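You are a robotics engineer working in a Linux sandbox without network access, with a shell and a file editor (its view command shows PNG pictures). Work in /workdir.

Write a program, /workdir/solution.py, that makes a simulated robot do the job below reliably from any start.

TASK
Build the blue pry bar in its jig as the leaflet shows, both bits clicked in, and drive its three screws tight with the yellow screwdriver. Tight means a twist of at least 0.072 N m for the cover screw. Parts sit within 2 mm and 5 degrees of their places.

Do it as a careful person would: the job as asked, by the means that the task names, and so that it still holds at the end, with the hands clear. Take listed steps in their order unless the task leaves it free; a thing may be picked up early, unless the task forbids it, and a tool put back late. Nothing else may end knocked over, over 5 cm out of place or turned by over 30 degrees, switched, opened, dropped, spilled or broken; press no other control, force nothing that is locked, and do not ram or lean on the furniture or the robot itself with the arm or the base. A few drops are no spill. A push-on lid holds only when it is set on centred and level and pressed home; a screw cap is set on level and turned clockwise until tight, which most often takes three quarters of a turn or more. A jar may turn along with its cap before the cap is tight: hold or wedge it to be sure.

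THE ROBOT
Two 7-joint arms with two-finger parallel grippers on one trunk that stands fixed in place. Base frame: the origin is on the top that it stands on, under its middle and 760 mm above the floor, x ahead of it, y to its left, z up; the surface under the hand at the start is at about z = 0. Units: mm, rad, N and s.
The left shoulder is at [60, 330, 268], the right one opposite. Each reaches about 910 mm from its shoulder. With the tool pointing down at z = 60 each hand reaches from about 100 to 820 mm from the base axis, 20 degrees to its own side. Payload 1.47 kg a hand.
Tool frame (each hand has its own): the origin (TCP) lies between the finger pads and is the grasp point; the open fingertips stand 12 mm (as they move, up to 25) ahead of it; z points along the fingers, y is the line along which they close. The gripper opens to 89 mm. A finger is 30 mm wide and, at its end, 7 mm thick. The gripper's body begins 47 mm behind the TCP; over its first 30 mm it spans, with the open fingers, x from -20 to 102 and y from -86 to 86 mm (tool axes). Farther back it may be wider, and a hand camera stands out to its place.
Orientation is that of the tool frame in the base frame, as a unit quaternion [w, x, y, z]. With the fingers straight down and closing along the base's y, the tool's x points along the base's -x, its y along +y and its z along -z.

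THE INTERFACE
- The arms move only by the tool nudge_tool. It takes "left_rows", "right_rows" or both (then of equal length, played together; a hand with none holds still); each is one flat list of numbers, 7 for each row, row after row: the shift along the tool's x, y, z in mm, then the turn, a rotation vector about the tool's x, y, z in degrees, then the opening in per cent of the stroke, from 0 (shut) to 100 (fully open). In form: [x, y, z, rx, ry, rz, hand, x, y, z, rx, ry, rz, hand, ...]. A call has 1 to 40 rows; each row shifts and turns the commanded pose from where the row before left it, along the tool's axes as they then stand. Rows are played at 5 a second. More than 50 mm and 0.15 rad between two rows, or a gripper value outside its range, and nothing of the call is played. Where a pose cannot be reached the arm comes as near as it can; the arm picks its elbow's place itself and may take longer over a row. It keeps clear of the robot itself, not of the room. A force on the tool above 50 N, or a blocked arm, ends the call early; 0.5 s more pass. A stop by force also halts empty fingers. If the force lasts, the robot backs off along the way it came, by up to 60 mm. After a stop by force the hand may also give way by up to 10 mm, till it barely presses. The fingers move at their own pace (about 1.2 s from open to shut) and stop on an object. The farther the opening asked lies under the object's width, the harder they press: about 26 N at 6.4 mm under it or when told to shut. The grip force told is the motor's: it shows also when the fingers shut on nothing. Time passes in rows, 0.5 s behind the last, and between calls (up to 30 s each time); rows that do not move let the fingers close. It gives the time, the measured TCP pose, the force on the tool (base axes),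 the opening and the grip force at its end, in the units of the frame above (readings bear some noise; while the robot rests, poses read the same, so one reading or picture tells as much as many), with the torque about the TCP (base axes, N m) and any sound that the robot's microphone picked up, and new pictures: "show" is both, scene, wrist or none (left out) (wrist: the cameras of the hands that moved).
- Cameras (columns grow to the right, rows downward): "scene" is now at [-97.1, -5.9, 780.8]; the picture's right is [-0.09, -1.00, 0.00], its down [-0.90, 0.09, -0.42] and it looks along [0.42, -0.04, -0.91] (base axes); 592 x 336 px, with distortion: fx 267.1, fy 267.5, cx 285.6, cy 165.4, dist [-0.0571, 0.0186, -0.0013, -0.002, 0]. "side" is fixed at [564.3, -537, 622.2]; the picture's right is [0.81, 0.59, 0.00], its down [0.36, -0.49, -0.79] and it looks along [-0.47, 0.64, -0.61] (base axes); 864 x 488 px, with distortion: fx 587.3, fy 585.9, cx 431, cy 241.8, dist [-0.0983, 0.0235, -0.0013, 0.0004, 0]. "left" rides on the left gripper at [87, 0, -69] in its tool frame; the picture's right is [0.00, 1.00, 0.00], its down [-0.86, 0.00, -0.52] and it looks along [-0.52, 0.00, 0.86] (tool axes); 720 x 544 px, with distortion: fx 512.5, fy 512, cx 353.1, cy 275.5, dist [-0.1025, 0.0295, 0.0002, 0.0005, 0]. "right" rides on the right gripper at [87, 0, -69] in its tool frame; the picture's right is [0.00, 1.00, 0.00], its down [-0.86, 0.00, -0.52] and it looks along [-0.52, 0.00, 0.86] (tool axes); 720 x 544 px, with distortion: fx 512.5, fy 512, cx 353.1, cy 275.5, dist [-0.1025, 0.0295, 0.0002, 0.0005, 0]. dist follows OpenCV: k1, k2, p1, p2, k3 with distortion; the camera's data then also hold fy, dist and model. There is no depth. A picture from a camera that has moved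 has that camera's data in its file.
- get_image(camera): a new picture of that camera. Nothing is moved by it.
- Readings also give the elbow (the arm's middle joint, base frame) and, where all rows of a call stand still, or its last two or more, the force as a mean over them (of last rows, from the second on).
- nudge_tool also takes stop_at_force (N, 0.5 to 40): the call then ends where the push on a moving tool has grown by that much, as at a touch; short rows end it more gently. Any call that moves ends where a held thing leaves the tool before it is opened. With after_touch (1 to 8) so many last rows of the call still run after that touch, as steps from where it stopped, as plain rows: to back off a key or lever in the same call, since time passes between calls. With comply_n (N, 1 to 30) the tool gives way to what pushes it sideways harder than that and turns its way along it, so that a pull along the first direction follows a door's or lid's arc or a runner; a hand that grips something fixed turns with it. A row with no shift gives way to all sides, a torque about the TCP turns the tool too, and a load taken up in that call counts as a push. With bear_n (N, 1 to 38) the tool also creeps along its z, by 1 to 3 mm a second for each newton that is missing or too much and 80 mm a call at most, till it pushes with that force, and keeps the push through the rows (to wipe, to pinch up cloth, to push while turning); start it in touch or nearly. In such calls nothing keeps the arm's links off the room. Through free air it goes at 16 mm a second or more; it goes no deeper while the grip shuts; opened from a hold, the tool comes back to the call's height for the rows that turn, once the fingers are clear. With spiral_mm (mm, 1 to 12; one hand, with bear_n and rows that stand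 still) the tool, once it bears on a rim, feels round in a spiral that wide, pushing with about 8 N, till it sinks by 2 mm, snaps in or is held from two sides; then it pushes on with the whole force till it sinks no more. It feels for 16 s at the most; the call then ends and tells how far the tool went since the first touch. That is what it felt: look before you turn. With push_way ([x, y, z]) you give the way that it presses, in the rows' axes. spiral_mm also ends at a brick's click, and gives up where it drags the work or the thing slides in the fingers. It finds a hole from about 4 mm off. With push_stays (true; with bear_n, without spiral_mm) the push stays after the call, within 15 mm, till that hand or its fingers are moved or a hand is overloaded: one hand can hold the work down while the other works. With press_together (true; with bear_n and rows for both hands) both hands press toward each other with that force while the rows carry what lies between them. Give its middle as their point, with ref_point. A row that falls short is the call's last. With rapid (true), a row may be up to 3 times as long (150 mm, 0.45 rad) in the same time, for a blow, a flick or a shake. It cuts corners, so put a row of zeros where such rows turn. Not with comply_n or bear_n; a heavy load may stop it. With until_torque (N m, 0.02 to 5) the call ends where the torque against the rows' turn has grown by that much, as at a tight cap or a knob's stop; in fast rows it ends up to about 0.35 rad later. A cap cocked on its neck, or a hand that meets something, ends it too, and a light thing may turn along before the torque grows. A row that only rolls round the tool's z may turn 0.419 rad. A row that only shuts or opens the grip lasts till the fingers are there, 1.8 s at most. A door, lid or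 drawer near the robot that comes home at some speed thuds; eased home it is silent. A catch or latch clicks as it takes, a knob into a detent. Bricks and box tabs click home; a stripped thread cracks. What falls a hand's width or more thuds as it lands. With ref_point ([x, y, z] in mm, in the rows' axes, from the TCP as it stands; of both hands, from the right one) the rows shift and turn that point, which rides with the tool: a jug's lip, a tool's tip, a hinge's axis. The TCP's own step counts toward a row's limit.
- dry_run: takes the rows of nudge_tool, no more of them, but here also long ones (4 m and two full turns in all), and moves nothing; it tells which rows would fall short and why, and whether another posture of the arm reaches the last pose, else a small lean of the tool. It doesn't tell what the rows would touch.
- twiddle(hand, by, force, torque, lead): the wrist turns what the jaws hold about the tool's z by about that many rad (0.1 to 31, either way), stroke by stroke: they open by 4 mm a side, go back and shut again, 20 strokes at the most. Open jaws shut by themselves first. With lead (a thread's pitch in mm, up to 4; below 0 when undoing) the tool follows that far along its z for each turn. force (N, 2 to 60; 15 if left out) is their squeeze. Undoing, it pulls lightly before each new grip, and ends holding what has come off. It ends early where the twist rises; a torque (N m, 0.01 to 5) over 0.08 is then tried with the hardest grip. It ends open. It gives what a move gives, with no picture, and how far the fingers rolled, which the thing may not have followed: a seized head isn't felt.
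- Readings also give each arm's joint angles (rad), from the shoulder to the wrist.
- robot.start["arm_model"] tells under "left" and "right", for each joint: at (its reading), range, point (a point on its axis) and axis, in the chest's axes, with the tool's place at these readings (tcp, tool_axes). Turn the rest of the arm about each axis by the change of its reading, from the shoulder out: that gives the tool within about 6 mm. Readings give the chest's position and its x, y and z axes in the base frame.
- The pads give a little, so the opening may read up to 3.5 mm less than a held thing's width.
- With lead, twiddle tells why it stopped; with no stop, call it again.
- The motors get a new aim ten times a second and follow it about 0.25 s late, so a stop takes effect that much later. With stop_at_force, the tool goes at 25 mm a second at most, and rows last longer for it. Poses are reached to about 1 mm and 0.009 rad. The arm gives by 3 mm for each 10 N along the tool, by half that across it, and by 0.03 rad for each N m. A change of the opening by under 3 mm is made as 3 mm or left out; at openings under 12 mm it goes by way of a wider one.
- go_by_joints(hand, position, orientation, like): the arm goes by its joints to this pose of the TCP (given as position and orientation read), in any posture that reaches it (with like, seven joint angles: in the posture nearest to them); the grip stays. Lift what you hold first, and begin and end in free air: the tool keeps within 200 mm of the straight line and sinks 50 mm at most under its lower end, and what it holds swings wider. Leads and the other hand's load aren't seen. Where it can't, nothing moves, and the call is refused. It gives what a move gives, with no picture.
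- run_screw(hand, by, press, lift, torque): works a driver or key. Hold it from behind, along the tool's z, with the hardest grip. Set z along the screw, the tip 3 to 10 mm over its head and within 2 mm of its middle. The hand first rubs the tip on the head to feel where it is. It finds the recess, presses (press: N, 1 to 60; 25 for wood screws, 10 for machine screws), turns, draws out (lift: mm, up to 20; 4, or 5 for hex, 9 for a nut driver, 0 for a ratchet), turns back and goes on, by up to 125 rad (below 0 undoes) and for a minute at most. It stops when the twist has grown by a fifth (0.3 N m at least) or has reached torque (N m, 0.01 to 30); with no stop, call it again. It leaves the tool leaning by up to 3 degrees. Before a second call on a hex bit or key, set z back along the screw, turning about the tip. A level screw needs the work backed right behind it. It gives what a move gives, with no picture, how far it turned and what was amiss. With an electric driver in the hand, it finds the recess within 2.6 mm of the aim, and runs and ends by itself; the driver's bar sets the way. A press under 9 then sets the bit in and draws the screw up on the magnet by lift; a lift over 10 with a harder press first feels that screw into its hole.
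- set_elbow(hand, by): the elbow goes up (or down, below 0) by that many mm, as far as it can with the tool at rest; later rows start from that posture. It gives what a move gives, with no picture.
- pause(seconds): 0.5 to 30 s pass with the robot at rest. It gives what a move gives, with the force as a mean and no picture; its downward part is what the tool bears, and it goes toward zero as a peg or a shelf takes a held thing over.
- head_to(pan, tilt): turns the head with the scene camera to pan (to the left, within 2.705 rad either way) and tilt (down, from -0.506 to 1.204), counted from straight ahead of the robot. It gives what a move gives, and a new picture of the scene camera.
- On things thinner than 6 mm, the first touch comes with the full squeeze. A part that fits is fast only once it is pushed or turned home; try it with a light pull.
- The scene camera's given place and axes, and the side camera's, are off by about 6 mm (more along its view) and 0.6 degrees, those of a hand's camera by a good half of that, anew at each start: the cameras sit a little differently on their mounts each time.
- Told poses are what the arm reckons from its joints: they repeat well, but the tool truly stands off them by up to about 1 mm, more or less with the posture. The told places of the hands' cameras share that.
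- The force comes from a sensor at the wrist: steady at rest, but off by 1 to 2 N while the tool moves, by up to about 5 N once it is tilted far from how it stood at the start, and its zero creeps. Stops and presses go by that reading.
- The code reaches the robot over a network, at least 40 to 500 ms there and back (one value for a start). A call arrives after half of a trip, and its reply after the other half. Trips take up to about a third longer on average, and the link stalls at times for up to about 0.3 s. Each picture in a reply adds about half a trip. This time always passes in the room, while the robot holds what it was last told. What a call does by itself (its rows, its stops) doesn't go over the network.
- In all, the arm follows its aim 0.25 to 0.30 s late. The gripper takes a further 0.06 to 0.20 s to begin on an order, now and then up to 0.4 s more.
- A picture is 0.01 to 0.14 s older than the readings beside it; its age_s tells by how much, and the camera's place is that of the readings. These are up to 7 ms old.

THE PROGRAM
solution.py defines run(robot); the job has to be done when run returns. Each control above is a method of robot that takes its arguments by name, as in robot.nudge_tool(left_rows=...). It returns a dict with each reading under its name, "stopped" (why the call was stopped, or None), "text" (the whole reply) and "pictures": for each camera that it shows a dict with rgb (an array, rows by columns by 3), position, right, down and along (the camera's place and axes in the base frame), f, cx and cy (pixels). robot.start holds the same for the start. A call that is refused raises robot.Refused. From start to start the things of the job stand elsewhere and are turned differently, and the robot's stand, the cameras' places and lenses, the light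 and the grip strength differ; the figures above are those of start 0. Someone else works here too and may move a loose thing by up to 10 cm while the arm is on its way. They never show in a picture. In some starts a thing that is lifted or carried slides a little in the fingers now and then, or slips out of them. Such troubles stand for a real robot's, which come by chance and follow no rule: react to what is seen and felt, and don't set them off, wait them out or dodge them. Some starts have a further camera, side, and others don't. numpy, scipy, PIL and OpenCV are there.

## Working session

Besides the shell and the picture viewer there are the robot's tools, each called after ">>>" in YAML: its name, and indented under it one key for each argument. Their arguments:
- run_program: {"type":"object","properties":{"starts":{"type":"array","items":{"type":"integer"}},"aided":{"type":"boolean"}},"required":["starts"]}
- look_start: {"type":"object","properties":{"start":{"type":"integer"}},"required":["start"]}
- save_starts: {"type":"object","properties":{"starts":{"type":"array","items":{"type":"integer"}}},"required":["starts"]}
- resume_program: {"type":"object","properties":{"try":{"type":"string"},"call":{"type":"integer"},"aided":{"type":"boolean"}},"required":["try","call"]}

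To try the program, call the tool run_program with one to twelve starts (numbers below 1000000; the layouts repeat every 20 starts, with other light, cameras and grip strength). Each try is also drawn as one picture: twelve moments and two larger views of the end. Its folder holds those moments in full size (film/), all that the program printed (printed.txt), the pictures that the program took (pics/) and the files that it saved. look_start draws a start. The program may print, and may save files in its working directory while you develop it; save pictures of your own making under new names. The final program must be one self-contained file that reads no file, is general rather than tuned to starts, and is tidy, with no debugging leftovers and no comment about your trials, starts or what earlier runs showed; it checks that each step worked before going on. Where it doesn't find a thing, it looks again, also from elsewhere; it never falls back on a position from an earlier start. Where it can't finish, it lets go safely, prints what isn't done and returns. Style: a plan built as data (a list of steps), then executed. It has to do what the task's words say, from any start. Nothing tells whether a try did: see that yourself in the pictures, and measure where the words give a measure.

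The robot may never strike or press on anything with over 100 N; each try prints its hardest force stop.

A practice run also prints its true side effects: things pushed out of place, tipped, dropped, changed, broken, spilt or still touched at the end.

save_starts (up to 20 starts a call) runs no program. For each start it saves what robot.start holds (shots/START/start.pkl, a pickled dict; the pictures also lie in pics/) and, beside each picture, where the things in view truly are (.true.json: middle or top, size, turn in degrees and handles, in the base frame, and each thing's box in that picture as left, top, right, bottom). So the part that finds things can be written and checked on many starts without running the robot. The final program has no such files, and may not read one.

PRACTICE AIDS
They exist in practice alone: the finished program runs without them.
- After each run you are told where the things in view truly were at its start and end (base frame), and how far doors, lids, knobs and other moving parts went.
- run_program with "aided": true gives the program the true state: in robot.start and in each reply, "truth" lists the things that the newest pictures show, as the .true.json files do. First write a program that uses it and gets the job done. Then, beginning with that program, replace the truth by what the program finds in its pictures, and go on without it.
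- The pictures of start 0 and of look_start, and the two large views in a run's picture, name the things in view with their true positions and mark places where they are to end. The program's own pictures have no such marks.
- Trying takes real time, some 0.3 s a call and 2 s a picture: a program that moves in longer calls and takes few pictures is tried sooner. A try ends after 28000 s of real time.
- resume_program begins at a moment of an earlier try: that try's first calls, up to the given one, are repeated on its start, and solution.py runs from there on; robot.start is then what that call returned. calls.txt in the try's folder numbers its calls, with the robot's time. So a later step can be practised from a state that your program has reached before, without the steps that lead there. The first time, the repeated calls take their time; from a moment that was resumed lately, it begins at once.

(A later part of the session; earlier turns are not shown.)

```bash
cd /workdir; sed -n 420,780p dev/m_job.py
```

```text
            T = refine([first, second], shape, pose(sight * (rest - T[2, 3]) / sight[2]) @ T, (3, 3, .25, *sigma[3:]))[0]
            dbg('  rests', T)
        return (levelled(T) if angle(T[:3, 2], UP) < 2.5 else T), grasp

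    def pick_up(self, name, T, goal, width, margin, grounded=False):
        """Comes down over the thing at T, grips it and lifts it a little. A screw's tube is wider than its head.

        For a grounded grip, the fingertips bear lightly on what the thing lies on.
        """
        hand = self.hand
        hand.opening = width + margin
        hand.go(goal @ pose((0, 0, -16)))
        short = hand.feel(goal @ pose((0, 0, 1.5 * grounded)), 4) - 1.5 * grounded
        need(short < 3.5, f'a finger met something at the {name}')
        if grounded:
            hand.play([hand.at @ pose((0, 0, 1.8))] * 2, False)
        held = inv(hand.at) @ T
        hand.grip(0)
        if width == SCREW[2] and hand.gap > width + .15:
            hand.grip(width + margin)
            hand.go(raised(hand.at, 1.5))
            held = inv(hand.at) @ T
            hand.grip(0)
        dbg('  gripped', short, hand.gap, hand.force, hand.at)
        need(abs(hand.gap - width) < max(2.2, width / 8) and abs(hand.gap - TUBE_WIDTH) > .45, f'the fingers missed the {name}')
        held[1, 3] = (inv(goal) @ T)[1, 3]
        hand.load, hand.held, hand.source = name, held, T
        self.left.snapped = self.right.snapped = False
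        hand.go(raised(hand.aim, 15), step=5)

    def see_held(self, view):
        """Measures how the part sits in the fingers; a bit is hidden by them, and is centred later."""
        hand, part = self.hand, PARTS[self.hand.load]
        need(abs(hand.gap - part.width) < 2.2, f'the {hand.load} has left the fingers')
        if 'bit' in part.kind:
            return
        sigma = (3, .5, .5, .5, 1, 1) if part.width > 20 else (3, .5, .3, .5, .5, .01 if part.kind == 'screw' else 1)
        slides = offsets((8, .3), (.6, .3), None, None, (6, 1.5) if part.width > 20 else None, None)
        fits = []
        for sunk in (0,) if part.kind == 'screw' else (0, 2, 3, 4, 5, 6, 7):
            start = view.search(part.shape, view.tool @ hand.held @ pose((0, 0, -sunk)), slides, 1)[0]
            T, share = refine([view], part.shape, start, sigma, reaches=(3, 2, 2))
            fits.append((share - .13 * (sunk > 0), T))
        share, T = max(fits, key=lambda fit: fit[0])
        dbg('  held', share, inv(hand.held) @ inv(view.tool) @ T, hand.gap)
        need(share > .3, f'the {hand.load} has turned in the fingers')
        hand.held = inv(view.tool) @ T

    def set_in(self, name):
        """Lowers the part into its seat; where it meets a rim, looks again and tries a little to the side."""
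        part, hand = PARTS[name], self.hand
        drift, longer = np.zeros(3), 0
        hand.go(*self.travel(raised(self.seat(name) @ inv(hand.held), 30), CARRY), step=30)
        for x, y in PECKS:
            view = hand.look(raised(self.seat(name) @ inv(hand.held), part.lead + 16))
            self.see_held(view)
            self.see_jig([view], [(part.shape, view.tool @ hand.held)])
            goal = pose(-drift) @ self.seat(name) @ pose((x + BIT_AIM * ('bit' in name), y, 0)) @ inv(hand.held)
            hand.go(raised(goal, part.lead + 3))
            dbg('  hover off', inv(raised(goal, part.lead + 3)) @ hand.at)
            short = hand.feel(raised(goal, part.drop - .5), 3.5)
            dbg('  short', short, hand.force, hand.reply['stopped'], inv(goal) @ hand.at)
            if short < (4 if part.kind == 'screw' else 1.9):
                hand.let_go(8)
                hand.go(raised(hand.aim, 20), step=7)
                return
            drift = (hand.at - goal)[:3, 3] * (.8, .8, 0)
            early = (hand.at - goal)[2, 3] - part.lead
            if part.width < 10 and -1 < longer + early < 3.5:
                hand.held, longer = hand.held @ pose((0, 0, -early)), longer + early
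        raise Trouble(f'the {name} does not go into its seat')

    def grasp_at(self, name, T):
        """The part's grasp at T that has room and needs the least turn from where the hand is."""
        hand = self.hand
        return max((T @ PARTS[name].grasp(yaw) for yaw in (0, 180)), key=lambda G: hand.room(G) - angle(G[:3, 0], hand.aim[:3, 0]))

    def over(self, name):
        """A pose from which the hand's camera sees the part's seat well."""
        grasp = self.grasp_at(name, self.seat(name))
        return self.hand.eased(at_height(grasp @ pose((0 if PARTS[name].width > 20 else -25, 0, 0)), TRAVEL - 10))

    def inspect(self, name):
        """Two pictures of the part's seat, from the side and from above."""
        hand, over = self.hand, self.over(name)
        hand.opening = STROKE
        return [hand.look(*self.travel(self.beside(over, 45), CARRY)), hand.look(over)]

    def seated(self, name):
        """Looks whether the part sits where it should, and if so notes its place; a bit may have clicked in already."""
        part, views = PARTS[name], self.inspect(name)
        self.see_jig(views, [(part.shape, self.seat(name))])
        seat, rest = self.seat(name), [(self.assembly(), self.jig)]
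        sigma = (1.5, 1.5, 2, .01, .01, .01) if part.kind == 'screw' else (1.5, 1.5, 2, 1, 1, 2)
        sight = unit((views[1].camera - seat)[:3, 3])
        lifts = [d * UP for d in (0, 2, 4)] + [d * way for way in (UP, sight) for d in (3, 6, 9) if 'bit' not in name]
        fits = [refine(views, part.shape, pose(lift) @ seat, sigma, rest)[0] for lift in lifts]
        share, T = max(((shown(views[('bit' in name):], part.shape, T, rest), T) for T in fits), key=lambda fit: fit[0])
        off, colour = inv(seat) @ T, colour_score(views[1], part.shape, T)
        dbg('  placed', share, colour, off, inv(self.jig @ BAR @ part.seat) @ T)
        if (share > (.4 if part.kind == 'screw' else .3) and colour > .6 and norm(off[:2, 3]) < 1.9
                and abs(off[2, 3]) < (3.5 if part.width < 10 else 1.8) and norm(turn_of(off[:3, :3])) < 5):
            self.built[name] = at_height(levelled(inv(self.jig) @ T), (BAR @ part.seat)[2, 3])
        elif 'bit' in name and self.snapped():
            self.built[name] = inv(self.jig) @ seat
        return name in self.built

    def fit(self, name):
        """Takes the part from where it lies ready or, after a mishap or two vain looks, from wherever it is."""
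        part = PARTS[name]
        self.doubts[name] += 1
        if self.doubts[name] < 3:
            T, grasp = self.locate(name)
            self.doubts[name] = 2
            self.pick_up(name, T, raised(T @ grasp, 2.7 * (name == 'back plate' and abs(T[2, 3] - 16) > 1.5)), part.width, 10)
            self.emptied[name] = T
        else:
            self.use(max(self.ways(name, self.seat(name), self.jig), key=lambda w: min(w[0], 20) + 5 * (w[1] is self.hand))[1])
            if self.seated(name):
                return
            self.retrieve(name)
        self.set_in(name)
        need(self.seated(name), f'the {name} is not in its seat')

    def snapped(self):
        return self.left.snapped or self.right.snapped

    def bit_offset(self, name):
        """How far the bit lies toward its tip from the middle of its pocket, by its band and the pocket's dots."""
        self.hand.opening = STROKE
        view = self.hand.look(*self.travel(self.over(name), CARRY))
        self.see_jig([view])
        colour, seat = name.split()[0], self.seat(name)
        return (colour_middle(view, colour, seat @ pose((-3.05, 0, 3.2)), 6, (-1, 0, 1))
                - colour_middle(view, colour, seat @ pose((0, 0, -3)), 4.5, (-8.3, -7.6, -6.9, 6.9, 7.6, 8.3)))

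    def shift_bit(self, name, by):
        """Takes the bit where it lies on its pocket and sets it down so much nearer its tip."""
        part, hand, seat = PARTS[name], self.hand, self.seat(name)
        goal = raised(self.grasp_at(name, seat), part.drop)
        hand.opening = part.width + 10
        hand.go(raised(goal, 25), raised(goal, 8))
        need(hand.feel(raised(goal, -1), 3.5) < 3.5, f'a finger met something at the {name}')
        hand.grip(0)
        dbg('  regrip', hand.gap, inv(goal) @ hand.at)
        start = hand.at
        if hand.gap > 3:
            hand.land(pose(by * seat[:3, 0]) @ hand.at, np.zeros(3), .3)
        dbg('  shifted', by, hand.gap, (hand.at - start)[:3, 3] @ seat[:3, :3])
        hand.let_go(8)
        hand.go(raised(hand.aim, 20), step=7)

    def press_bit(self, name):
        """Presses on the bit with the shut fingertips, harder if it does not click."""
        hand = self.hand
        top = self.seat(name) @ pose((-2, 0, 3.2 + finger_reach(0)))
        goal = pose(top[:3, 3], self.grasp_at(name, top)[:3, :3])
        hand.opening = 0
        hand.go(raised(goal, 25))
        hand.grip(0)
        hand.go(raised(goal, 4))
        for force in (15, 26):
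            hand.feel(raised(goal, -CLICK_DEPTH - 2 - .4 * force), force)
            dbg('  press', hand.force, inv(goal) @ hand.at, bool(hand.reply['stopped']), self.snapped())
            if self.snapped():
                break
        hand.go(raised(goal, 25), step=8)

    def click(self, name):
        """Centres the bit on its pocket and presses it home."""
        for aim in (BIT_AIM, BIT_AIM - .3, BIT_AIM - .3):
            for _ in range(4):
                off = self.bit_offset(name) - aim
                dbg('  offset', off)
                if -.8 < off < .4 or self.snapped():
                    break
                self.shift_bit(name, -off)
            self.press_bit(name)
            if self.snapped():
                self.left.snapped = self.right.snapped = False
                self.built[name] = inv(self.jig) @ raised(self.seat(name), -CLICK_DEPTH)
                return
        raise Trouble(f'the {name} does not click in')

    # ---- things that have fallen

    def neighbours(self, name, views, T):
        """The other loose things around T, as (shape, pose)."""
        kinds = {part.kind for other, part in PARTS.items() if other not in (name, *self.built)} | {'screwdriver'} - {name}
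        reach = {kind: 90 + LOOSE[kind].length / 2 for kind in sorted(kinds)}
        ground = self.ground()
        return [(SHAPES[kind], raised(U, max(0, -ground.clearance(carry(U, SHAPES[kind].corners), ground.lowest)))) for kind in reach
                for score, U in self.sighted(kind, views, around(T, reach[kind]))[:3 if kind == 'screw' else 1] if score > .7]

    def ground(self, things=(), T=None):
        """The jig, the board and these things, less any at T."""
        taken = [carry(self.jig @ U, (0, 0, z)) for name, U in self.built.items() if 'screw' in name for z in (6, 12, 18)]
        return Ground([(self.assembly(), self.jig), (SHAPES['board'], self.board)]
                      + [(shape, U) for shape, U in things if norm((T - U)[:3, 3]) > 9], self.right.leaflet - 12, taken)

    def fits_seat(self, name, hand, held):
        """The part's pose in this hand if the arm can bring it to its seat so, else None."""
        turns = (0, 180) if PARTS[name].kind == 'screw' else (0,)
        held = max((held @ flat(0, 0, 0, a) for a in turns), key=lambda H: hand.room(self.seat(name) @ inv(H)))
        return held if hand.room(self.seat(name) @ inv(held)) > 0 else None

    def best_grip(self, name, T, ground, looked=None):
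        """The surest grip that leads to the seat soonest, as (merit, hand, grip); looked is the tool's pose for the last picture."""
        part = PARTS.get(name)
        shape = LOOSE[kind_of(name)]
        ranked = []
        for grip in grips(shape, T, part, ground):
            held = inv(grip.tool) @ grip.thing
            off = abs((held @ shape.middle)[0, 3])
            worth = (3 * min(grip.bite, 2.5) + grip.margin / 2 - angle(grip.tool[:3, 2], -UP) / 10 - 6 * off / (20 + shape.length / 4)
                     + 12 * (grip.usual or part is not None and second_grasp(part, held, grip.width) is not None))
            ranked.append((worth, grip, held))

        def merit(hand, worth, grip, held):
            room = hand.room(grip.tool, raised(grip.tool, 50))
            seen = looked is not None and hand is self.hand and angle(looked[:3, 1], grip.tool[:3, 1]) < 25
            return (worth + min(room, 0) * 9 + min(room, 20) / 5 + (hand is self.hand) + 2 * seen - 7 * self.failures(name, hand, grip.tool)
                    - 10 * (grip.usual and self.fits_seat(name, hand, held) is None) - 30 * hand.glare)

        best, hand, grip = max(((merit(hand, *way), hand, way[1]) for hand in self.free_hands() for way in ranked),
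                               key=lambda m: m[0], default=(-np.inf, None, None))
        dbg('  grip', len(ranked), hand and hand.name, best, *(grip[1:] if grip else ()))
        return best, hand, grip

    def sweep(self, shape, T, ground):
        """Pushes the thing toward open ground with the shut fingers; gives the push, or None if there is no way."""
        hand = self.hand

        def merit(way):
            worth, start, push = way
            return (worth + 9 * min(hand.room(start, pose(push) @ start), 0) - angle(start[:3, 0], hand.aim[:3, 0]) / 60
                    - 5 * self.failures('sweep', hand, start))

        ways = [(worth, start @ flat(0, 0, 0, a), push) for worth, start, push in strokes(shape, T, ground) for a in (0, 180)]
        worth, start, push = max(ways, key=merit, default=(0, None, None))
        dbg('  sweep', len(ways), worth, start, push)
        if start is None or hand.room(start) < -3:
            return None
        self.tried.append(('sweep', hand, start))
        hand.opening = 0
        hand.go(*self.travel(raised(start, 22), CARRY))
        hand.grip(0)
        if hand.feel(start, 3) < 2.5:
            hand.feel(pose(push) @ raised(hand.aim, .3), 8)
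        push = (hand.at - start)[:3, 3] * (1, 1, 0)
        dbg('  swept', push, hand.at[2, 3] - start[2, 3], hand.force)
        hand.go(raised(hand.aim, 25), step=8)
        return push

    def look_closely(self, shape, T, yaw):
        """Three pictures of the thing at T, with the hand turned alike for all."""
        hand, small = self.hand, shape.length < 60
        over = pose((*carry(T, shape.middle[:3, 3])[:2], TRAVEL - 10 if small else 160), pointing_down(yaw))
        sides = [over @ pose((x, y, 0)) for x in ((-45, 0) if small else (10, 50)) for y in (-40, 40)]
        hand.opening = STROKE
        places = sorted(sides, key=lambda P: hand.room(P) < 5)[:2] + [over]
        return [hand.look(*self.travel(P, CARRY)) for P in places if hand.room(P) > -10]

    def trace(self, name):
        """Finds the thing however it lies and brings a hand over it; gives the way to grip it."""
        kind = kind_of(name)
        shape = LOOSE[kind]
        self.use(self.right)
        views, self.surveyed = self.survey([view.tool for view in self.earlier[0]]), []
        self.board = find_board(views, BENCH)[1]
        for view, earlier in zip(views, self.earlier[0]):
            favour_new(view, earlier, shape.spots[0][0])
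        found = rummage(views, shape, (BENCH[0], self.right.leaflet - 12, *BENCH[2:]), self.ground())
        dbg(kind, 'rummaged', *sum(found[:4], ()))
        T = self.likeliest('fallen ' + kind, found)
        things, looked, centred = self.neighbours(name, views, T), None, False
        for _ in range(8):
            ground = self.ground(things, T)
            merit, hand, grip = self.best_grip(name, T, ground, looked)
            push = self.sweep(shape, T, ground) if looked is not None and merit < 4 + 3 * self.fumbles else None
            if push is not None:
                T, hand, yaw, self.fumbles = pose(.8 * push) @ T, self.hand, heading(self.hand.aim[:3, :3]), 0
            elif merit < -20:
                hand, yaw = max(product(self.free_hands(), range(0, 360, 45)),
                                key=lambda w: min(w[0].room(pose((*T[:2, 3], CARRY), pointing_down(w[1]))), 30)
                                - 30 * (looked is not None and angle(looked[:3, 1], pointing_down(w[1])[:, 1]) < 60))
            elif looked is not None and hand is self.hand and angle(looked[:3, 1], grip.tool[:3, 1]) < 25 and centred:
                self.missed.pop()
                return grip
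            else:
                yaw = heading(grip.tool[:3, :3])
            self.use(hand)
            views = self.look_closely(shape, T, yaw)
            need(views, f'the {name} lies out of reach')
            looked = views[-1].tool
            self.board, self.jig = (adjusted(views, *thing) for thing in ((SHAPES['board'], self.board), (self.assembly(), self.jig)))
            found = rummage(views, shape, around(T @ shape.middle, shape.length / 2 + 12), self.ground(things, T))
            dbg('  close', *sum(found[:3], ()))
            score, centred, T = found[0][0], apart(found[0][1] @ shape.middle, T @ shape.middle) < 25, found[0][1]
            if score < .2:
                self.doubts[name], self.earlier = 1, self.earlier[::-1]
                raise Trouble(f'the {name} is not in sight')
        raise Trouble(f'the {name} lies where the fingers cannot take it')

    def put_aside(self):
        """Lays the part that the working hand holds on the board, as nearly level as the hand can tilt it."""
        hand = self.hand
        shape = LOOSE[kind_of(hand.load)]
        along = (hand.held @ shape.middle)[:3, 0]
        up = unit(np.cross(along, np.cross((.02, 0, -1), along))) if shape.round else hand.held[:3, 2]
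        tilted = pose(R=FLIP @ turn(unit(np.cross(up, -UP)) * min(angle(up, -UP), 24 + 12 * max(0, up[0]))))
        M = tilted @ hand.held @ shape.middle
        y, rest = (-21, 16) if hand.load in PLATES else (-4, 8)
        z = max(rest - carry(tilted @ hand.held, shape.points)[:, 2].min(),
                8 - carry(tilted, fingers(hand.gap + 8).corners)[:, 2].min())
        goals = [levelled(at_height(self.board, 0)) @ flat(-6, y, z, a - bearing(M[:3, 0])) @ pose(M[:3, 3] * (-1, -1, 0)) @ tilted
                 for a in (0, 180)]
        self.lay_down(max(goals, key=hand.room) @ hand.held)

    def pick_fallen(self, name):
        """Picks the thing up however it lies; gives the grip."""
        grip = self.trace(name)
        hand = self.hand
        self.tried.append((name, hand, grip.tool))
        self.fumbles += 1
        hand.opening = grip.width + grip.margin
        hand.go(*self.travel(grip.tool @ pose((0, 0, -45)), CARRY))
        try:
            self.pick_up(name, grip.thing, grip.tool, grip.width, grip.margin, grip.grounded)
        finally:
            hand.source = None
        self.fumbles = 0
        return grip

    def retrieve(self, name):
        """Gets a part that lies anyhow into a hand as its seat needs it, by way of the other hand or of the board."""
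        part = PARTS[name]
        for _ in range(4):
            grip = self.pick_fallen(name)
            grasp = second_grasp(part, self.hand.held, grip.width)
            if grasp is not None:
                def room(G):
                    fits = self.fits_seat(name, self.other(self.hand), inv(G)) is not None
                    return min(self.meeting(self.hand, G)[0], 10) + 10 * fits
                self.hand_over(max((grasp @ flat(0, 0, 0, a) for a in (0, 180)), key=room), part.width, 8)
            held = self.fits_seat(name, self.hand, self.hand.held) if grip.usual or grasp is not None else None
            if held is not None:
                self.hand.held = held
                return
            self.put_aside()
        raise Trouble(f'the {name} does not come to lie the right way')

    # ---- handing over

    def meeting(self, giver, grasp):
        """The giver's pose at which both hands lean toward the thing, each from its own side."""
        K = giver.held @ grasp
        spread = angle(K[:3, 2], UP)
        poses = [pose(R=pointing_down(yaw * giver.side, -spread / 2) @ rot('z', -side))
                 for yaw in (80, 90, 100) for side in ([bearing(K[:3, 2])] if spread < 165 else (0, 180))]
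        poses = [pose(MEETING - carry(G, K[:3, 3] / 2)) @ G for G in poses]
```

```bash
cd /workdir; sed -n 780,1120p dev/m_job.py
```

```text
        poses = [pose(MEETING - carry(G, K[:3, 3] / 2)) @ G for G in poses]
        return max(((min(giver.room(G), self.other(giver).room(G @ K)), G) for G in poses), key=lambda m: m[0])

    def hand_over(self, grasp, width=DRIVER_WIDTH, margin=28):
        """Passes what the working hand holds to the other, which comes with its fingers so much wider."""
        giver, taker = self.hand, self.other(self.hand)
        room, offer = self.meeting(giver, grasp)
        dbg('meeting', giver.name, room, offer)
        clear = max(giver.aim[2, 3], 130)
        giver.go(at_height(giver.aim, clear), pose((*offer[:2, 3], clear), pointing_down(heading(offer[:3, :3]))), offer, step=30)
        goal = giver.at @ giver.held @ grasp
        try:
            self.swing_by(taker, STATIONS[1:2])
            taker.parked, taker.opening = False, width + margin
            taker.swing_to(pose((290, 210 * taker.side, 300), pointing_down(heading(goal[:3, :3]))))
            taker.go(goal @ pose((0, 0, -80)))
            thing = self.see_driver(giver, taker) if giver.load == 'screwdriver' else giver.at @ giver.held
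            goal = thing @ grasp
            taker.go(goal @ pose((0, 0, -40)))
            need(taker.feel(goal, 3.5, 2) < 4, f'a finger met the {giver.load}')
            held = inv(taker.at) @ thing
            taker.grip(0)
            dbg('  taken', taker.gap, taker.force)
            need(abs(taker.gap - width) < 1.5 + width / 8, f'the fingers missed the {giver.load}')
            held[1, 3] = 0
            taker.load, taker.held, taker.source = giver.load, held, giver.source
            self.hand = taker
        finally:
            free = self.other(self.hand)
            free.let_go(26)
            free.go(free.aim @ pose((0, 0, -80)), step=15)
            self.park(free)
        taker.go(pose((*taker.aim[:2, 3], DRIVER_HEIGHT), pointing_down(heading(taker.aim[:3, :3]))), step=20)

    def lay_down(self, T):
        """Lays what the working hand holds at T."""
        hand = self.hand
        goal = T @ inv(hand.held)
        hand.go(*self.travel(raised(goal, 14), 80 if hand.load == 'screwdriver' else CARRY), step=25)
        hand.feel(raised(goal, -2), 3.5)
        hand.let_go(14 if hand.load == 'screwdriver' else 8)
        hand.go(raised(hand.aim, 30), step=8)
        self.surveyed = []

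    # ---- the screwdriver

    def driving(self):
        """Whether the right hand holds the screwdriver along its fingers."""
        return self.right.load == 'screwdriver' and self.right.held[2, 0] > .7

    def restore_driver(self):
        """Takes the screwdriver however it has fallen and lays it where it last lay on the bench."""
        self.pick_fallen('screwdriver')
        hand = self.hand
        hand.source = min((self.driver_rest @ pose(R=rot('x', a)) for a in (0, 180)), key=lambda T: (T @ inv(hand.held))[2, 2])
        self.lay_down(hand.source)

    def lift_driver(self, hands):
        """Picks the screwdriver up from above, with the first of these hands that reaches it."""
        self.doubts['screwdriver'] += 1
        if self.doubts['screwdriver'] > 2 and self.driver_rest is not None:
            self.restore_driver()
        T = at_height(levelled(self.sight('screwdriver')[0][1]), 16)
        hand = next((h for h in hands if h.room(T @ DRIVER_GRASPS[h.name]) > 0), hands[-1])
        shape, grasp = SHAPES['screwdriver'], DRIVER_GRASPS[hand.name]
        self.use(hand)
        hand.opening = STROKE
        first = hand.look(*self.travel(self.beside(at_height(T @ pose((54, 0, 0), FLIP), 150), 30)))
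        found = self.sighted('screwdriver', [first], around(T, 250))
        dbg('  first', *sum(found[:2], ()))
        need(found and found[0][0] > .2, 'the screwdriver is not where it was')
        hand.opening = 52
        second = hand.look(at_height(levelled(found[0][1]) @ pose((34, 0, 0), FLIP), 80))
        T, share = refine([first, second], shape, found[0][1], (3, 3, 3, .01, 3, 3))
        dbg('  second', share, T)
        need(share > .25, 'the screwdriver is not where it was')
        hand.go(raised(levelled(T) @ grasp, 50))
        self.surveyed = []
        self.pick_up('screwdriver', T, levelled(T) @ grasp, DRIVER_WIDTH, 14)
        self.doubts['screwdriver'] = 0
        if self.driver_home is None:
            self.driver_home = self.driver_rest = T

    def set_driver_aside(self):
        """Lays the screwdriver on bare bench to the right of the work."""
        hand, grasp = self.right, DRIVER_GRASPS['right']
        self.use(hand)
        hand.opening = STROKE
        views = [hand.look(*self.travel(pose((280, y, 320), pointing_down(-90, 25)))) for y in (-300, -440, -580)]
        clearance = bare_bench(views, (100, 440, -640, -300))

        def room(T):
            return min(hand.room(T @ grasp) + 10, *(min(clearance(p), from_jig(self.jig, p)) - r for p, r in driver_outline(T)[:11]))

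        place = max((flat(x, y, 16) for x in range(150, 220, 10) for y in range(-510, -380, 5)), key=room)
        dbg('aside', place, room(place))
        need(room(place) > 0, 'there is no place to lay the screwdriver aside')
        self.lift_driver([hand])
        self.lay_down(place)
        self.driver_rest = place

    def see_driver(self, giver, taker):
        """The offered screwdriver's pose, as seen by the hand that has it across its fingers or is about to."""
        hand = taker if self.driving() else giver
        shape, view, T = SHAPES['screwdriver'], hand.look(), giver.at @ giver.held
        others = [(fingers(self.other(hand).gap), self.other(hand).at)]
        start = view.search(shape, T, offsets((12, 1.5), (2, 1), (3, 1.5), None, (6, 1.5), None), 3, others)[0]
        T, share = max((refine([view], shape, T, (4, 1.5, 1.5, .01, 2, 1), others, (6, 4, 3, 2, 2), S) for S in (T, start)),
                       key=lambda t: t[1])
        dbg('  driver', share, inv(giver.at @ giver.held) @ T)
        need(share > .2, 'the screwdriver is not in the fingers')
        return T

    def pass_driver_back(self):
        """Hands the screwdriver from the right hand to the left, which grips it clear of the other's fingers."""
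        self.use(self.right)
        fingertips = carry(inv(self.right.held), (0, 0, 25))[0]
        self.hand_over(pose((max(0, fingertips - 62), 0, 0)) @ DRIVER_GRASPS['left'])

    def take_driver(self):
        """Gets the screwdriver into the right hand, along its fingers, or back to its place there if it has crept."""
        if self.driving():
            tip = carry(self.right.held, (DRIVER_LENGTH, 0, 0))
            if tip[2] > 152 and norm(tip[:2]) < 18:
                return self.use(self.right)
            self.pass_driver_back()
        elif not self.left.load:
            self.lift_driver([self.left, self.right])
        if self.hand is self.right:
            half_turn = pose(R=rot('x', 180))
            self.hand_over(half_turn @ DRIVER_GRASPS['left'])
            self.left.held = self.left.held @ half_turn
        self.hand_over(DRIVER_GRASPS['butt'])

    def note_tip(self, tip):
        """Takes the screwdriver to run from between the pads to this point of the tool frame."""
        axis = unit(tip)
        self.right.held = pose(tip - DRIVER_LENGTH * axis, turn(np.degrees(np.cross(UP, axis))) @ DRIVER_GRASPS['butt'][:3, :3].T)

    def sighting(self, point, tip, distance):
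        """The right hand's pose at which its camera sees this point in line with the tip, so far behind it."""
        hand = self.right
        R = pointing_down(bearing(point - hand.shoulder))
        return pose(point - R @ (tip + distance * unit(tip - hand.mount[:3, 3])), R)

    def see_tip(self):
        """Where the screwdriver's point is in the tool frame, from its outline against the bare top of the jig."""
        hand = self.right
        tip = carry(hand.held, (DRIVER_LENGTH, 0, 0))
        for _ in range(3):
            over = self.sighting(carry(self.jig, (-18, 22, 16)), tip, 45)
            view = hand.look(*self.travel(over, over[2, 3]))
            need(hand.gap > DRIVER_WIDTH - 6, 'the screwdriver has left the fingers')
            T = view.search(SHAPES['tip'], view.tool @ pose(tip * UP), offsets((28, .4), (4, .4), None, None, None, None), 1)[0]
            T, share = refine([view], SHAPES['tip'], T, (1, 1, .01, .01, .01, .01), reaches=(2, 2))
            dbg('  tip', share, (inv(view.tool) @ T)[:3, 3], tip)
            need(share > .4, "the screwdriver's point is not in sight")
            last, tip = tip, (inv(view.tool) @ T)[:3, 3]
            self.note_tip(tip)
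            self.see_jig([view], [(SHAPES['screwdriver'], view.tool @ hand.held)])
            if norm(tip - last) < 5:
                break
        return tip

    def aim_at(self, name):
        """Brings the point over the screw: it goes along the camera's line of sight to the head, so a touch tells its depth."""
        hand, tip = self.right, self.see_tip()

        def before(distance):
            return self.sighting(carry(self.jig @ self.built[name], (0, 0, 15 - min(3, self.turned[name] / 8))), tip, distance)

        view = hand.look(before(20))
        self.see_jig([view], [(SHAPES['screwdriver'], view.tool @ hand.held)])
        hand.go(before(14))
        hand.land(before(14), tip, .6)
        beyond = 26 - hand.feel(before(-26), 3.5)
        dbg('  touched', beyond, hand.force, carry(inv(hand.at) @ before(0), tip))
        need(hand.reply['stopped'], f'the screwdriver does not meet the {name}')
        tip = tip - beyond * unit(tip - hand.mount[:3, 3])
        self.note_tip(tip)
        hand.go(raised(before(0), 7))
        hand.land(raised(before(0), 7), tip, .7)

    def drive(self, name):
        """Turns the screw till the twist is reached, and aims afresh to feel that it holds."""
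        hand, stops = self.right, 0
        self.turned.setdefault(name, 0)
        for _ in range(20):
            self.take_driver()
            self.aim_at(name)
            reply = self.robot.run_screw(hand='right', by=60, press=10, lift=4, torque=TWIST)
            hand.read(reply)
            hand.reset()
            dbg('  turned', reply['turned'], reply['stopped'], carry(hand.at @ hand.held, (DRIVER_LENGTH, 0, 0)), angle(hand.at[:3, 2], -UP), hand.gap)
            self.turned[name] += reply['turned']
            hand.draw_out(22)
            hand.unwind()
            tight = 'twist has grown' in (reply['stopped'] or '')
            stops = stops + 1 if tight and reply['turned'] < 1.5 else int(tight)
            if stops == (2 if self.turned[name] > 15 else 4):
                return
        raise Trouble(f'the {name} does not come tight')

    def see_bar(self, views):
        """Measures the jig and the finished bar apart; gives the pose of the jig that would go with the bar."""
        bar, jig = self.assembly(False), SHAPES['jig']
        start = views[-1].search(jig, self.jig, offsets((6, .7), (6, .7), None, None, None, (3, .5)), 2, [(bar, self.jig)])[0]
        self.jig, share = refine(views, jig, at_height(levelled(start), 0), (3, 3, 1.5, .2, .2, 2), [(bar, self.jig)])
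        need(share > .3, 'the jig is not where it was')
        shifts = offsets((8, .7), (5, .7), None, None, None, (4, .5))
        starts = [self.jig] + [views[-1].search(bar, raised(self.jig, dz), shifts, 2)[0] for dz in (0, 2, 5)]
        fits = [refine(views, bar, T, (3, 3, 3, 2, 2, 2), [(jig, self.jig)])[0] for T in starts]
        score, T = max(((shown(views, bar, T, [(jig, self.jig)]) + .04 * (T is fits[0]), T) for T in fits), key=lambda fit: fit[0])
        dbg('  bar', share, score, inv(self.jig) @ T)
        need(score > .3, 'the bar is not in the jig')
        return T

    def check_bar(self):
        """Looks whether the bar still lies down in its jig, and lays it in again if it has come to rest on a post."""
        name, ends = 'cover plate', carry(BAR, [(-80, 0, 13), (80, 0, 13)])
        self.use(max(self.free_hands(), key=lambda hand: max(hand.room(self.seat(name) @ PARTS[name].grasp(yaw)) for yaw in (0, 180))))
        for within in (1.9, 2.4, 2.9):
            T = self.see_bar(self.inspect(name))
            if norm(carry(T, ends) - carry(self.jig, ends)).max() < within:
                return
            self.pick_up(name, T @ self.built[name], self.grasp_at(name, T @ self.built[name]), PARTS[name].width, 10)
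            self.lay_down(self.jig @ self.built[name])
        raise Trouble('the bar does not lie down in its jig')

    def return_driver(self):
        """Lays the screwdriver where it was found, and looks whether it lies there."""
        for _ in range(3 if self.driver_home is not None else 0):
            if self.driving():
                self.pass_driver_back()
            elif self.left.load != 'screwdriver':
                off = inv(self.driver_home) @ self.sight('screwdriver')[0][1]
                dbg('  home', off)
                if norm(carry(off, (100, 0, 0))[:2] - (100, 0)) < 25 and abs(bearing(off[:3, 0])) < 15:
                    return
                need(len(self.free_hands()) == 2, 'a hand is not free for the screwdriver')
                self.lift_driver([self.left, self.right])
            self.use(self.left if self.left.load else self.right)
            self.lay_down(self.driver_home)
        need(self.driver_home is None, 'the screwdriver does not stay in its place')

    def clear_hands(self):
        """Lowers whatever is still held till it rests, lets it go, and parks both hands."""
        for hand in (self.left, self.right):
            if hand.load:
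                self.use(hand)
                hand.feel(at_height(hand.aim, 25), 3.5)
                hand.let_go(20)
            self.park(hand)

    # ---- after trouble

    def recover(self):
        """Puts down what is still held, unless it is the screwdriver ready for work, and finds the jig afresh."""
        hand = self.hand
        if hand:
            self.park(self.other(hand))
        if hand and hand.load:
            hand.grip(0)
        if hand and hand.load and hand.gap < 3:
            hand.load = None
        if hand and not hand.load:
            hand.let_go(8)
            up = raised(hand.aim, 30 * (hand.aim[2, 3] < 70))
            hand.go(up if hand.room(up) > -10 else hand.eased(up), step=8)
        elif hand and hand.source is None:
            self.put_aside()
        elif hand and not self.driving() and hand.room(hand.source @ inv(hand.held)) > -15:
            self.doubts[hand.load] = 0
            self.lay_down(hand.source)
        self.surveyed = []
        if self.right.tint is not None:
            self.find_jig()


PLAN = [
    ('check the left camera', Job.check_camera, 'left'),
    ('check the right camera', Job.check_camera, 'right'),
    ('find the jig', Job.find_jig),
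    ('make room at the jig', Job.make_room),
    ('look over the bench', Job.note_bench),
    ('lay the back plate in the jig', Job.fit, 'back plate'),
    ('set the core over the pins', Job.fit, 'core'),
    ('lay the red bit in the rear pocket', Job.fit, 'red bit'),
    ('click the red bit in', Job.click, 'red bit'),
    ('lay the green bit in the front pocket', Job.fit, 'green bit'),
    ('click the green bit in', Job.click, 'green bit'),
    ('set the cover plate over the pins', Job.fit, 'cover plate'),
    ('set the clip on the rear pin', Job.fit, 'clip'),
    ('look over the bench again', Job.note_bench),
    ('set the rear screw in its hole', Job.fit, 'rear screw'),
    ('set the middle screw in its hole', Job.fit, 'middle screw'),
    ('set the front screw in its hole', Job.fit, 'front screw'),
    ('drive the rear screw tight', Job.drive, 'rear screw'),
    ('drive the middle screw tight', Job.drive, 'middle screw'),
    ('drive the front screw tight', Job.drive, 'front screw'),
    ('see that the bar lies down in its jig', Job.check_bar),
]
TIDYING = [
    ('slide the jig back', Job.slide_jig_back),
    ('put the screwdriver back', Job.return_driver),
    ('take the hands clear', Job.clear_hands),
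]
TRIES = 8


def carry_out(job, action, *args):
    """Tries a step a few times; gives what stood in its way, or None once it has worked."""
    trouble = None
    for _ in range(TRIES):
        try:
            if trouble:
                job.recover()
            action(job, *args)
            return None
        except (Trouble, job.robot.Refused, ValueError, IndexError) as error:
            trouble = error
            dbg('TROUBLE', error, '' if isinstance(error, Trouble) else __import__('traceback').format_exc())
    return trouble


def run(robot):
    job, undone = Job(robot), []
    for plan in (PLAN, TIDYING):
        for n, (what, *step) in enumerate(plan):
            trouble = carry_out(job, *step)
            if trouble:
                print(f'Could not {what}: {trouble}.')
                undone += [what] if plan is TIDYING else [later for later, *_ in plan[n:]]
                if plan is PLAN:
                    carry_out(job, Job.recover)
                    break
    print('Not done: ' + '; '.join(undone) + '.' if undone else 'The pry bar is built.')
```

```bash
cd /workdir; cat dev/m_head.py dev/m_motion.py; cat dev/logwrap.py
```

```text
import copy
import re
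from collections import Counter, namedtuple
from functools import lru_cache
from itertools import product

import cv2
import numpy as np
from scipy.spatial import ConvexHull
from scipy.spatial.transform import Rotation


# ---------------------------------------------------------------- poses (4 x 4 matrices; mm and degrees)

def rot(axis, degrees):
    return Rotation.from_euler(axis, degrees, degrees=True).as_matrix()


def turn(vector):
    """The rotation matrix of a rotation vector in degrees."""
    return Rotation.from_rotvec(np.array(vector, float), degrees=True).as_matrix()


def turn_of(R):
    return Rotation.from_matrix(R).as_rotvec(degrees=True)


def pose(p=(0, 0, 0), R=None):
    T = np.eye(4)
    T[:3, 3] = p
    if R is not None:
        T[:3, :3] = R
    return T


def flat(x, y, z, yaw=0.):
    return pose((x, y, z), rot('z', yaw))


def inv(T):
    return pose(-T[:3, :3].T @ T[:3, 3], T[:3, :3].T)


def carry(T, points):
    return np.asarray(points, float) @ T[:3, :3].T + T[:3, 3]


def raised(T, dz):
    return pose((0, 0, dz)) @ T


def norm(v):
    return np.linalg.norm(v, axis=-1)


def unit(v):
    v = np.asarray(v, float)
    return v / np.maximum(norm(v), 1e-9)[..., None]


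def wrap(degrees):
    return (degrees + 180.) % 360. - 180.


def bearing(v):
    return float(np.degrees(np.arctan2(v[1], v[0])))


def angle(a, b):
    return float(np.degrees(np.arccos(np.clip(unit(a) @ unit(b), -1, 1))))


def apart(A, B):
    return float(norm((A - B)[:2, 3]))


def steps(reach, step):
    """Evenly spaced values from -reach to reach, 0 among them."""
    n = int(np.ceil(reach / step))
    return np.arange(-n, n + 1) * float(step)


UP = np.array([0., 0., 1.])


# ---------------------------------------------------------------- moving a hand

class Trouble(Exception):
    """A step did not work."""


FLIP = np.diag([1., -1., -1.])
SHOULDERS = {'left': np.array([60., 330., 268.]), 'right': np.array([60., -330., 268.])}
MOUNT = pose((87, 0, -69), rot('y', -31.17) @ rot('z', 90))
STROKE = 88.9
HAND_CORNERS = [(x, side * y, z) for x, y, z in ((-15, 25, 25), (15, 25, 25), (-20, 86, -47), (20, 86, -47), (102, 25, -47))
                for side in (-1, 1)]
NEARBY = sorted(offsets((60, 6), (60, 6), None, None, None, None)[:, :3], key=norm)
LANDING = np.diag([.35] * 3 + [.13] * 3) ** 2


def pointing_down(yaw, lean=0.):
    """Tool axes with the camera toward yaw; lean swings the fingers toward that side."""
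    return rot('z', yaw) @ rot('y', -lean) @ FLIP


def heading(R):
    """The yaw of pointing_down that is nearest to these tool axes."""
    _, _, z, w = Rotation.from_matrix(R @ FLIP).as_quat()
    return wrap(np.degrees(2 * np.arctan2(z, w)))


class Hand:
    """One arm. Rows count from the commanded pose, which is not told, so it is kept here as aim.

    load names the thing in its fingers, held is that thing's pose in the tool frame, source the pose it lay at.
    barred are the poses that the arm has fallen short of; snapped is set once a snap has been heard.
    """

    def __init__(self, robot, name):
        self.robot, self.name, self.shoulder = robot, name, SHOULDERS[name]
        self.side = 1 if name == 'left' else -1
        self.mount, self.tint, self.glare, self.opening = MOUNT, None, 0., STROKE
        self.load = self.held = self.source = None
        self.parked, self.snapped, self.leaflet, self.barred = False, False, np.inf, []
        self.read(robot.start)
        self.reset()

    def read(self, reply):
        w, x, y, z = reply[self.name + '_orientation']
        self.at = pose(reply[self.name + '_position'], Rotation.from_quat([x, y, z, w]).as_matrix())
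        self.gap = reply[self.name + '_finger_gap']
        self.force = np.array(reply[self.name + '_wrist_force'])
        self.joints = np.array(reply[self.name + '_joint angles'])
        self.reply, self.snapped = reply, self.snapped or 'snap' in reply['text']

    def radius(self, p):
        return float(norm((p - self.shoulder)[:2]))

    def station(self, way, radius, z):
        """The pose, fingers down, at this bearing toward the hand's own side and this radius from its shoulder."""
        return flat(*self.shoulder[:2], z, way * self.side) @ pose((radius, 0, 0), FLIP)

    def twist(self, T):
        """How far the camera's side is turned from pointing away from the shoulder."""
        return wrap(heading(T[:3, :3]) - bearing(T[:3, 3] - self.shoulder))

    def room(self, *poses):
        """About how many mm the arm has to spare at the worst of these poses."""
        spare = []
        for T in poses:
            tcp, body, wrist, camera = carry(T, [(0, 0, 0), (0, 0, -130), (0, 0, -247), (102, 0, -69)])
            x, _, z = carry(T, HAND_CORNERS).T
            other = (body - self.shoulder * (1, -1, 1))[:2]
            spare += [self.radius(body) - np.interp(tcp[2], (45, 105, 210), (194, 178, 154)),
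                      self.radius(wrist) - np.interp(wrist[2], (190, 290, 457), (215, 185, 150)),
                      norm(other) - np.interp(self.side * other[1], (-32, 0, 15, 70), (186, 169, 169, 144)) - np.interp(tcp[2], (105, 210), (0, 28)),
                      (self.leaflet + .72 * z - x).min(),
                      min(norm((camera - self.shoulder * (1, y, 1))[:2]) for y in (-1, 1)) - 110,
                      norm(camera[:2]) - 100, norm(body[:2]) - 125, 715 - self.radius(wrist), 2 * (168 - abs(self.twist(T))),
                      640 - np.hypot(self.radius(wrist) - 76, wrist[2] - self.shoulder[2]), wrist[2] - 120]
            spare += [apart(T, B) + .2 * abs(T - B)[2, 3] + angle(T[:3, 0], B[:3, 0]) / 3 - 20 for B in self.barred]
        return float(min(spare))

    def eased(self, T):
        """T, shifted over the bench no farther than it takes to leave the arm some room."""
        return next((pose(shift) @ T for shift in NEARBY if self.room(pose(shift) @ T) > 2), T)

    def posture(self, T):
        """Joint angles near those that reach T with the elbow up."""
        out = T[:3, 3] - 247 * T[:3, 2] - self.shoulder
        r, z = norm(out[:2]) - 76, out[2]
        d = np.clip(np.hypot(r, z), 150, 640)
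        lift = np.pi / 2 - np.arctan2(z, r) - np.arccos((297.7 ** 2 + d * d - 351.2 ** 2) / (2 * 297.7 * d)) - .177
        bend = np.arccos((d * d - 297.7 ** 2 - 351.2 ** 2) / (2 * 297.7 * 351.2)) + .4
        roll = np.radians(np.clip(self.twist(T), -170, 170))
        return [float(a) for a in (-self.side * np.radians(bearing(out)), lift, 0, bend, 0, np.pi - lift - bend, self.side * roll)]

    def path(self, A, B, step=45., swing=8.):
        """Poses on the straight way from A to B, turning the way round that the wrist allows."""
        ends = [bearing(T[:3, 3] - self.shoulder) + self.twist(T) for T in (A, B)]
        if np.allclose(A[:3, :3], self.aim[:3, :3]):
            ends[0] += 360 * int((self.side * np.degrees(self.joints[6]) - self.twist(A)) / 270)
        if abs(ends[1] - ends[0]) > 345:
            ends[1] = ends[0] + wrap(ends[1] - ends[0])
        first, last = (rot('z', -h) @ T[:3, :3] for h, T in zip(ends, (A, B)))
        tilt, shift = turn_of(last @ first.T), B[:3, 3] - A[:3, 3]
        n = int(np.ceil(max(1, norm(shift) / step, (abs(ends[1] - ends[0]) + norm(tilt)) / swing)))
        return [pose(A[:3, 3] + shift * t, rot('z', ends[0] + (ends[1] - ends[0]) * t) @ turn(tilt * t) @ first)
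                for t in np.arange(1, n + 1) / n]

    def rows(self, start, poses):
        rows = []
        for T in poses:
            D = inv(start) @ T
            rows += [*D[:3, 3], *turn_of(D[:3, :3]), 100 * self.opening / STROKE]
            start = T
        return {self.name + '_rows': [float(v) for v in rows]}

    def play(self, poses, free=True, **options):
        """Plays up to 40 poses and says whether the last was reached; free means that nothing is touched."""
        start, goal = self.aim, poses[-1]
        self.read(self.robot.nudge_tool(**self.rows(start, poses), **options))
        stopped = self.reply['stopped'] or 'out of reach' in self.reply['text']
        if stopped:
            way = unit(goal[:3, 3] - start[:3, 3])
            goal = pose(way * ((self.at - goal)[:3, 3] @ way)) @ goal
            self.doubt[:3, :3] += 2 * np.outer(way, way)
        self.follow(goal, free and not stopped)
        if 'now the measured' in self.reply['text']:
            self.reset()
        return not stopped

    def follow(self, goal, weigh):
        """Takes goal as the new aim; a Kalman filter mends it from where the tool came to rest."""
        shift = (goal - self.aim)[:3, 3]
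        F = np.eye(6)
        F[:3, 3:] = np.radians(np.cross(np.eye(3), shift)).T
        self.aim, self.doubt = goal, F @ self.doubt @ F.T + LANDING / 300
        miss = np.r_[(self.at - goal)[:3, 3], turn_of(self.at[:3, :3] @ goal[:3, :3].T)]
        if norm(miss[:3]) > 3 or norm(miss[3:]) > 1.5:
            self.reset()
        elif weigh and norm(shift) > 1:
            gain = self.doubt @ np.linalg.inv(self.doubt + LANDING)
            self.doubt = self.doubt - gain @ self.doubt
            mend = gain @ miss
            self.aim = pose(goal[:3, 3] + mend[:3], turn(mend[3:]) @ goal[:3, :3])

    def reset(self):
        self.aim, self.doubt = self.at, 2 * LANDING

    def go(self, *goals, step=45., swing=8., **options):
        """Goes through these poses in straight lines; where the arm falls short, it notes that and backs out a little."""
        poses = [self.aim]
        for goal in goals:
            poses += self.path(poses[-1], goal, step, swing)
        poses.append(poses[-1])
        for first in range(1, len(poses), 40):
            if not self.play(poses[first:first + 40], **(options if first + 40 >= len(poses) else {})):
                why, short = self.reply['stopped'], re.search(r'out of reach\D*(\d+)', self.reply['text'])
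                if short and not why:
                    row = first + int(short[1]) - 1
                    self.barred.append(poses[row])
                    self.play(self.path(self.aim, poses[row - 1]) + poses[:row][::-1][:4])
                raise Trouble(f'the {self.name} hand stopped short: {why or "out of reach"}')

    def feel(self, goal, force, step=1.2):
        """Goes slowly toward goal until it touches something; gives how many mm short it came to rest."""
        shift = goal[:3, 3] - self.aim[:3, 3]
        self.play(self.path(self.aim, goal, max(step, norm(shift) / 38)) + [goal], False, stop_at_force=force)
        return float((goal - self.at)[:3, 3] @ unit(shift))

    def land(self, goal, point, within):
        """Rises a little and comes down again, till this point of the tool is so near its place at goal."""
        for _ in range(8):
            miss = (carry(goal, point) - carry(self.at, point)) * (1, 1, 0)
            if norm(miss) < within:
                return
            aim = pose(.7 * miss) @ self.aim
            self.go(raised(aim, 2), aim)

    def swing_to(self, T):
        """Goes to T by the joints, elbow up; for high, free air only."""
        x, y, z, w = Rotation.from_matrix(T[:3, :3]).as_quat()
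        self.read(self.robot.go_by_joints(hand=self.name, position=[float(v) for v in T[:3, 3]],
                                          orientation=[float(v) for v in (w, x, y, z)], like=self.posture(T)))
        self.reset()

    def unwind(self):
        """Rolls the wrist half way back from wherever a turn has left it."""
        roll = self.side * np.degrees(self.joints[6]) / 2
        self.play([self.aim @ pose(R=rot('z', roll * t)) for t in (.2, .4, .6, .8, 1, 1)])

    def draw_out(self, height):
        """Rises with a rocking twist, so that a tip does not stick in its recess and lift the work."""
        self.go(*(raised(self.aim, dz) @ flat(0, 0, 0, twist) for dz in (1.5, 3, 4.5) for twist in (-1, -1, 1, 1) * 2),
                raised(self.aim, height), step=6)

    def grip(self, opening):
        self.opening = opening
        self.play([self.aim] * 2, False)

    def let_go(self, margin):
        self.grip(min(self.gap + margin, STROKE))
        self.load = None

    def view(self):
        return View(self.reply['pictures'][self.name], self.at, self.gap, self.mount, self.tint)

    def look(self, *goals):
        self.go(*goals or [self.aim], show='wrist')
        return self.view()


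# ---- dev logging
import pickle as _pk, base64 as _b64, time as _time
RESUME = None
SKIP = ()
class _Log:
    def __init__(s, robot):
        s._r = robot; s.start = robot.start; s.Refused = robot.Refused; s.n = 0; s.f = open('replies.txt', 'w')
    def __getattr__(s, name):
        fn = getattr(s._r, name)
        def call(**kw):
            s.n += 1
            brief = {k: (v if 'rows' not in k else '%d rows, last %s' % (len(v) // 7, np.round(v[-7:], 1).tolist())) for k, v in kw.items()}
            s.f.write('#%d %s %s\n' % (s.n, name, brief))
            try:
                r = fn(**kw)
            except s.Refused as e:
                s.f.write('REFUSED %s\n' % e); s.f.flush(); raise
            s.f.write(r['text'] + '\n'); s.f.flush()
            for l in r['text'].split('\n'):
                if 'heard' in l: dbg('HEARD', l)
            if r.get('pictures'):
                d = dict(r); d['pictures'] = {c: dict(p, rgb=cv2.imencode('.png', p['rgb'])[1]) for c, p in r['pictures'].items()}
                d['mounts'] = {h.name: h.mount for h in _HANDS}; d['tints'] = {h.name: h.tint for h in _HANDS}
                d['state'] = _state(_JOB[0]) if _JOB else None
                _pk.dump(d, open('v%03d.pkl' % s.n, 'wb'))
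            if 'truth' in r: s.truth = r['truth'] or s.truth
            return r
        return call
_HANDS = []; _JOB = []
_DBG = open('dbg.txt', 'w')
def dbg(*items):
    def text(v):
        if isinstance(v, np.ndarray) and v.shape == (4, 4):
            return '[%s|%s]' % (' '.join('%.1f' % x for x in v[:3, 3]), ' '.join('%.1f' % x for x in Rotation.from_matrix(v[:3, :3]).as_euler('xyz', degrees=True)))
        if isinstance(v, np.ndarray): return str(v.round(1).tolist())
        return '%.2f' % v if isinstance(v, float) else str(v)
    print('#%d' % LOG.n, *map(text, items), file=_DBG, flush=True)


def _state(job):
    d = {k: v for k, v in vars(job).items() if k not in ('left', 'right', 'robot', 'hand', 'surveyed', 'tried', 'earlier')}
    return dict(job=d, hand=job.hand and job.hand.name,
                hands={h.name: {k: v for k, v in vars(h).items() if k not in ('robot', 'reply')} for h in (job.left, job.right)})
_init0 = Hand.__init__
def _init(self, *a):
    _init0(self, *a); _HANDS.append(self)
Hand.__init__ = _init
_carry0 = carry_out
_STEP = [0]
def carry_out(job, *step):
    k = _STEP[0]; _STEP[0] += 1
    _JOB[:] = [job]
    if RESUME:
        st = _pk.loads(_b64.b64decode(RESUME))
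        if k < st['step']: return None
        if k == st['step']:
            vars(job).update(st['job']); LOG.n = st['call']
            for h in (job.left, job.right): vars(h).update(st['hands'][h.name])
            job.hand = st['hand'] and getattr(job, st['hand'])
    if k in SKIP: return None
    _pk.dump(dict(_state(job), step=k, call=LOG.n), open('state%02d.pkl' % k, 'wb'))
    dbg('== step', k, step[1:] or step[0].__name__, 'cpu %.0f' % _time.process_time())
    return _carry0(job, *step)
_run0 = run
def run(robot):
    r = _Log(robot); r.truth = robot.start.get('truth')
    globals()['LOG'] = r
    try:
        _run0(r)
    except Exception as e:
        import traceback
        dbg(traceback.format_exc()); print('CRASH', repr(e)[:200])
```

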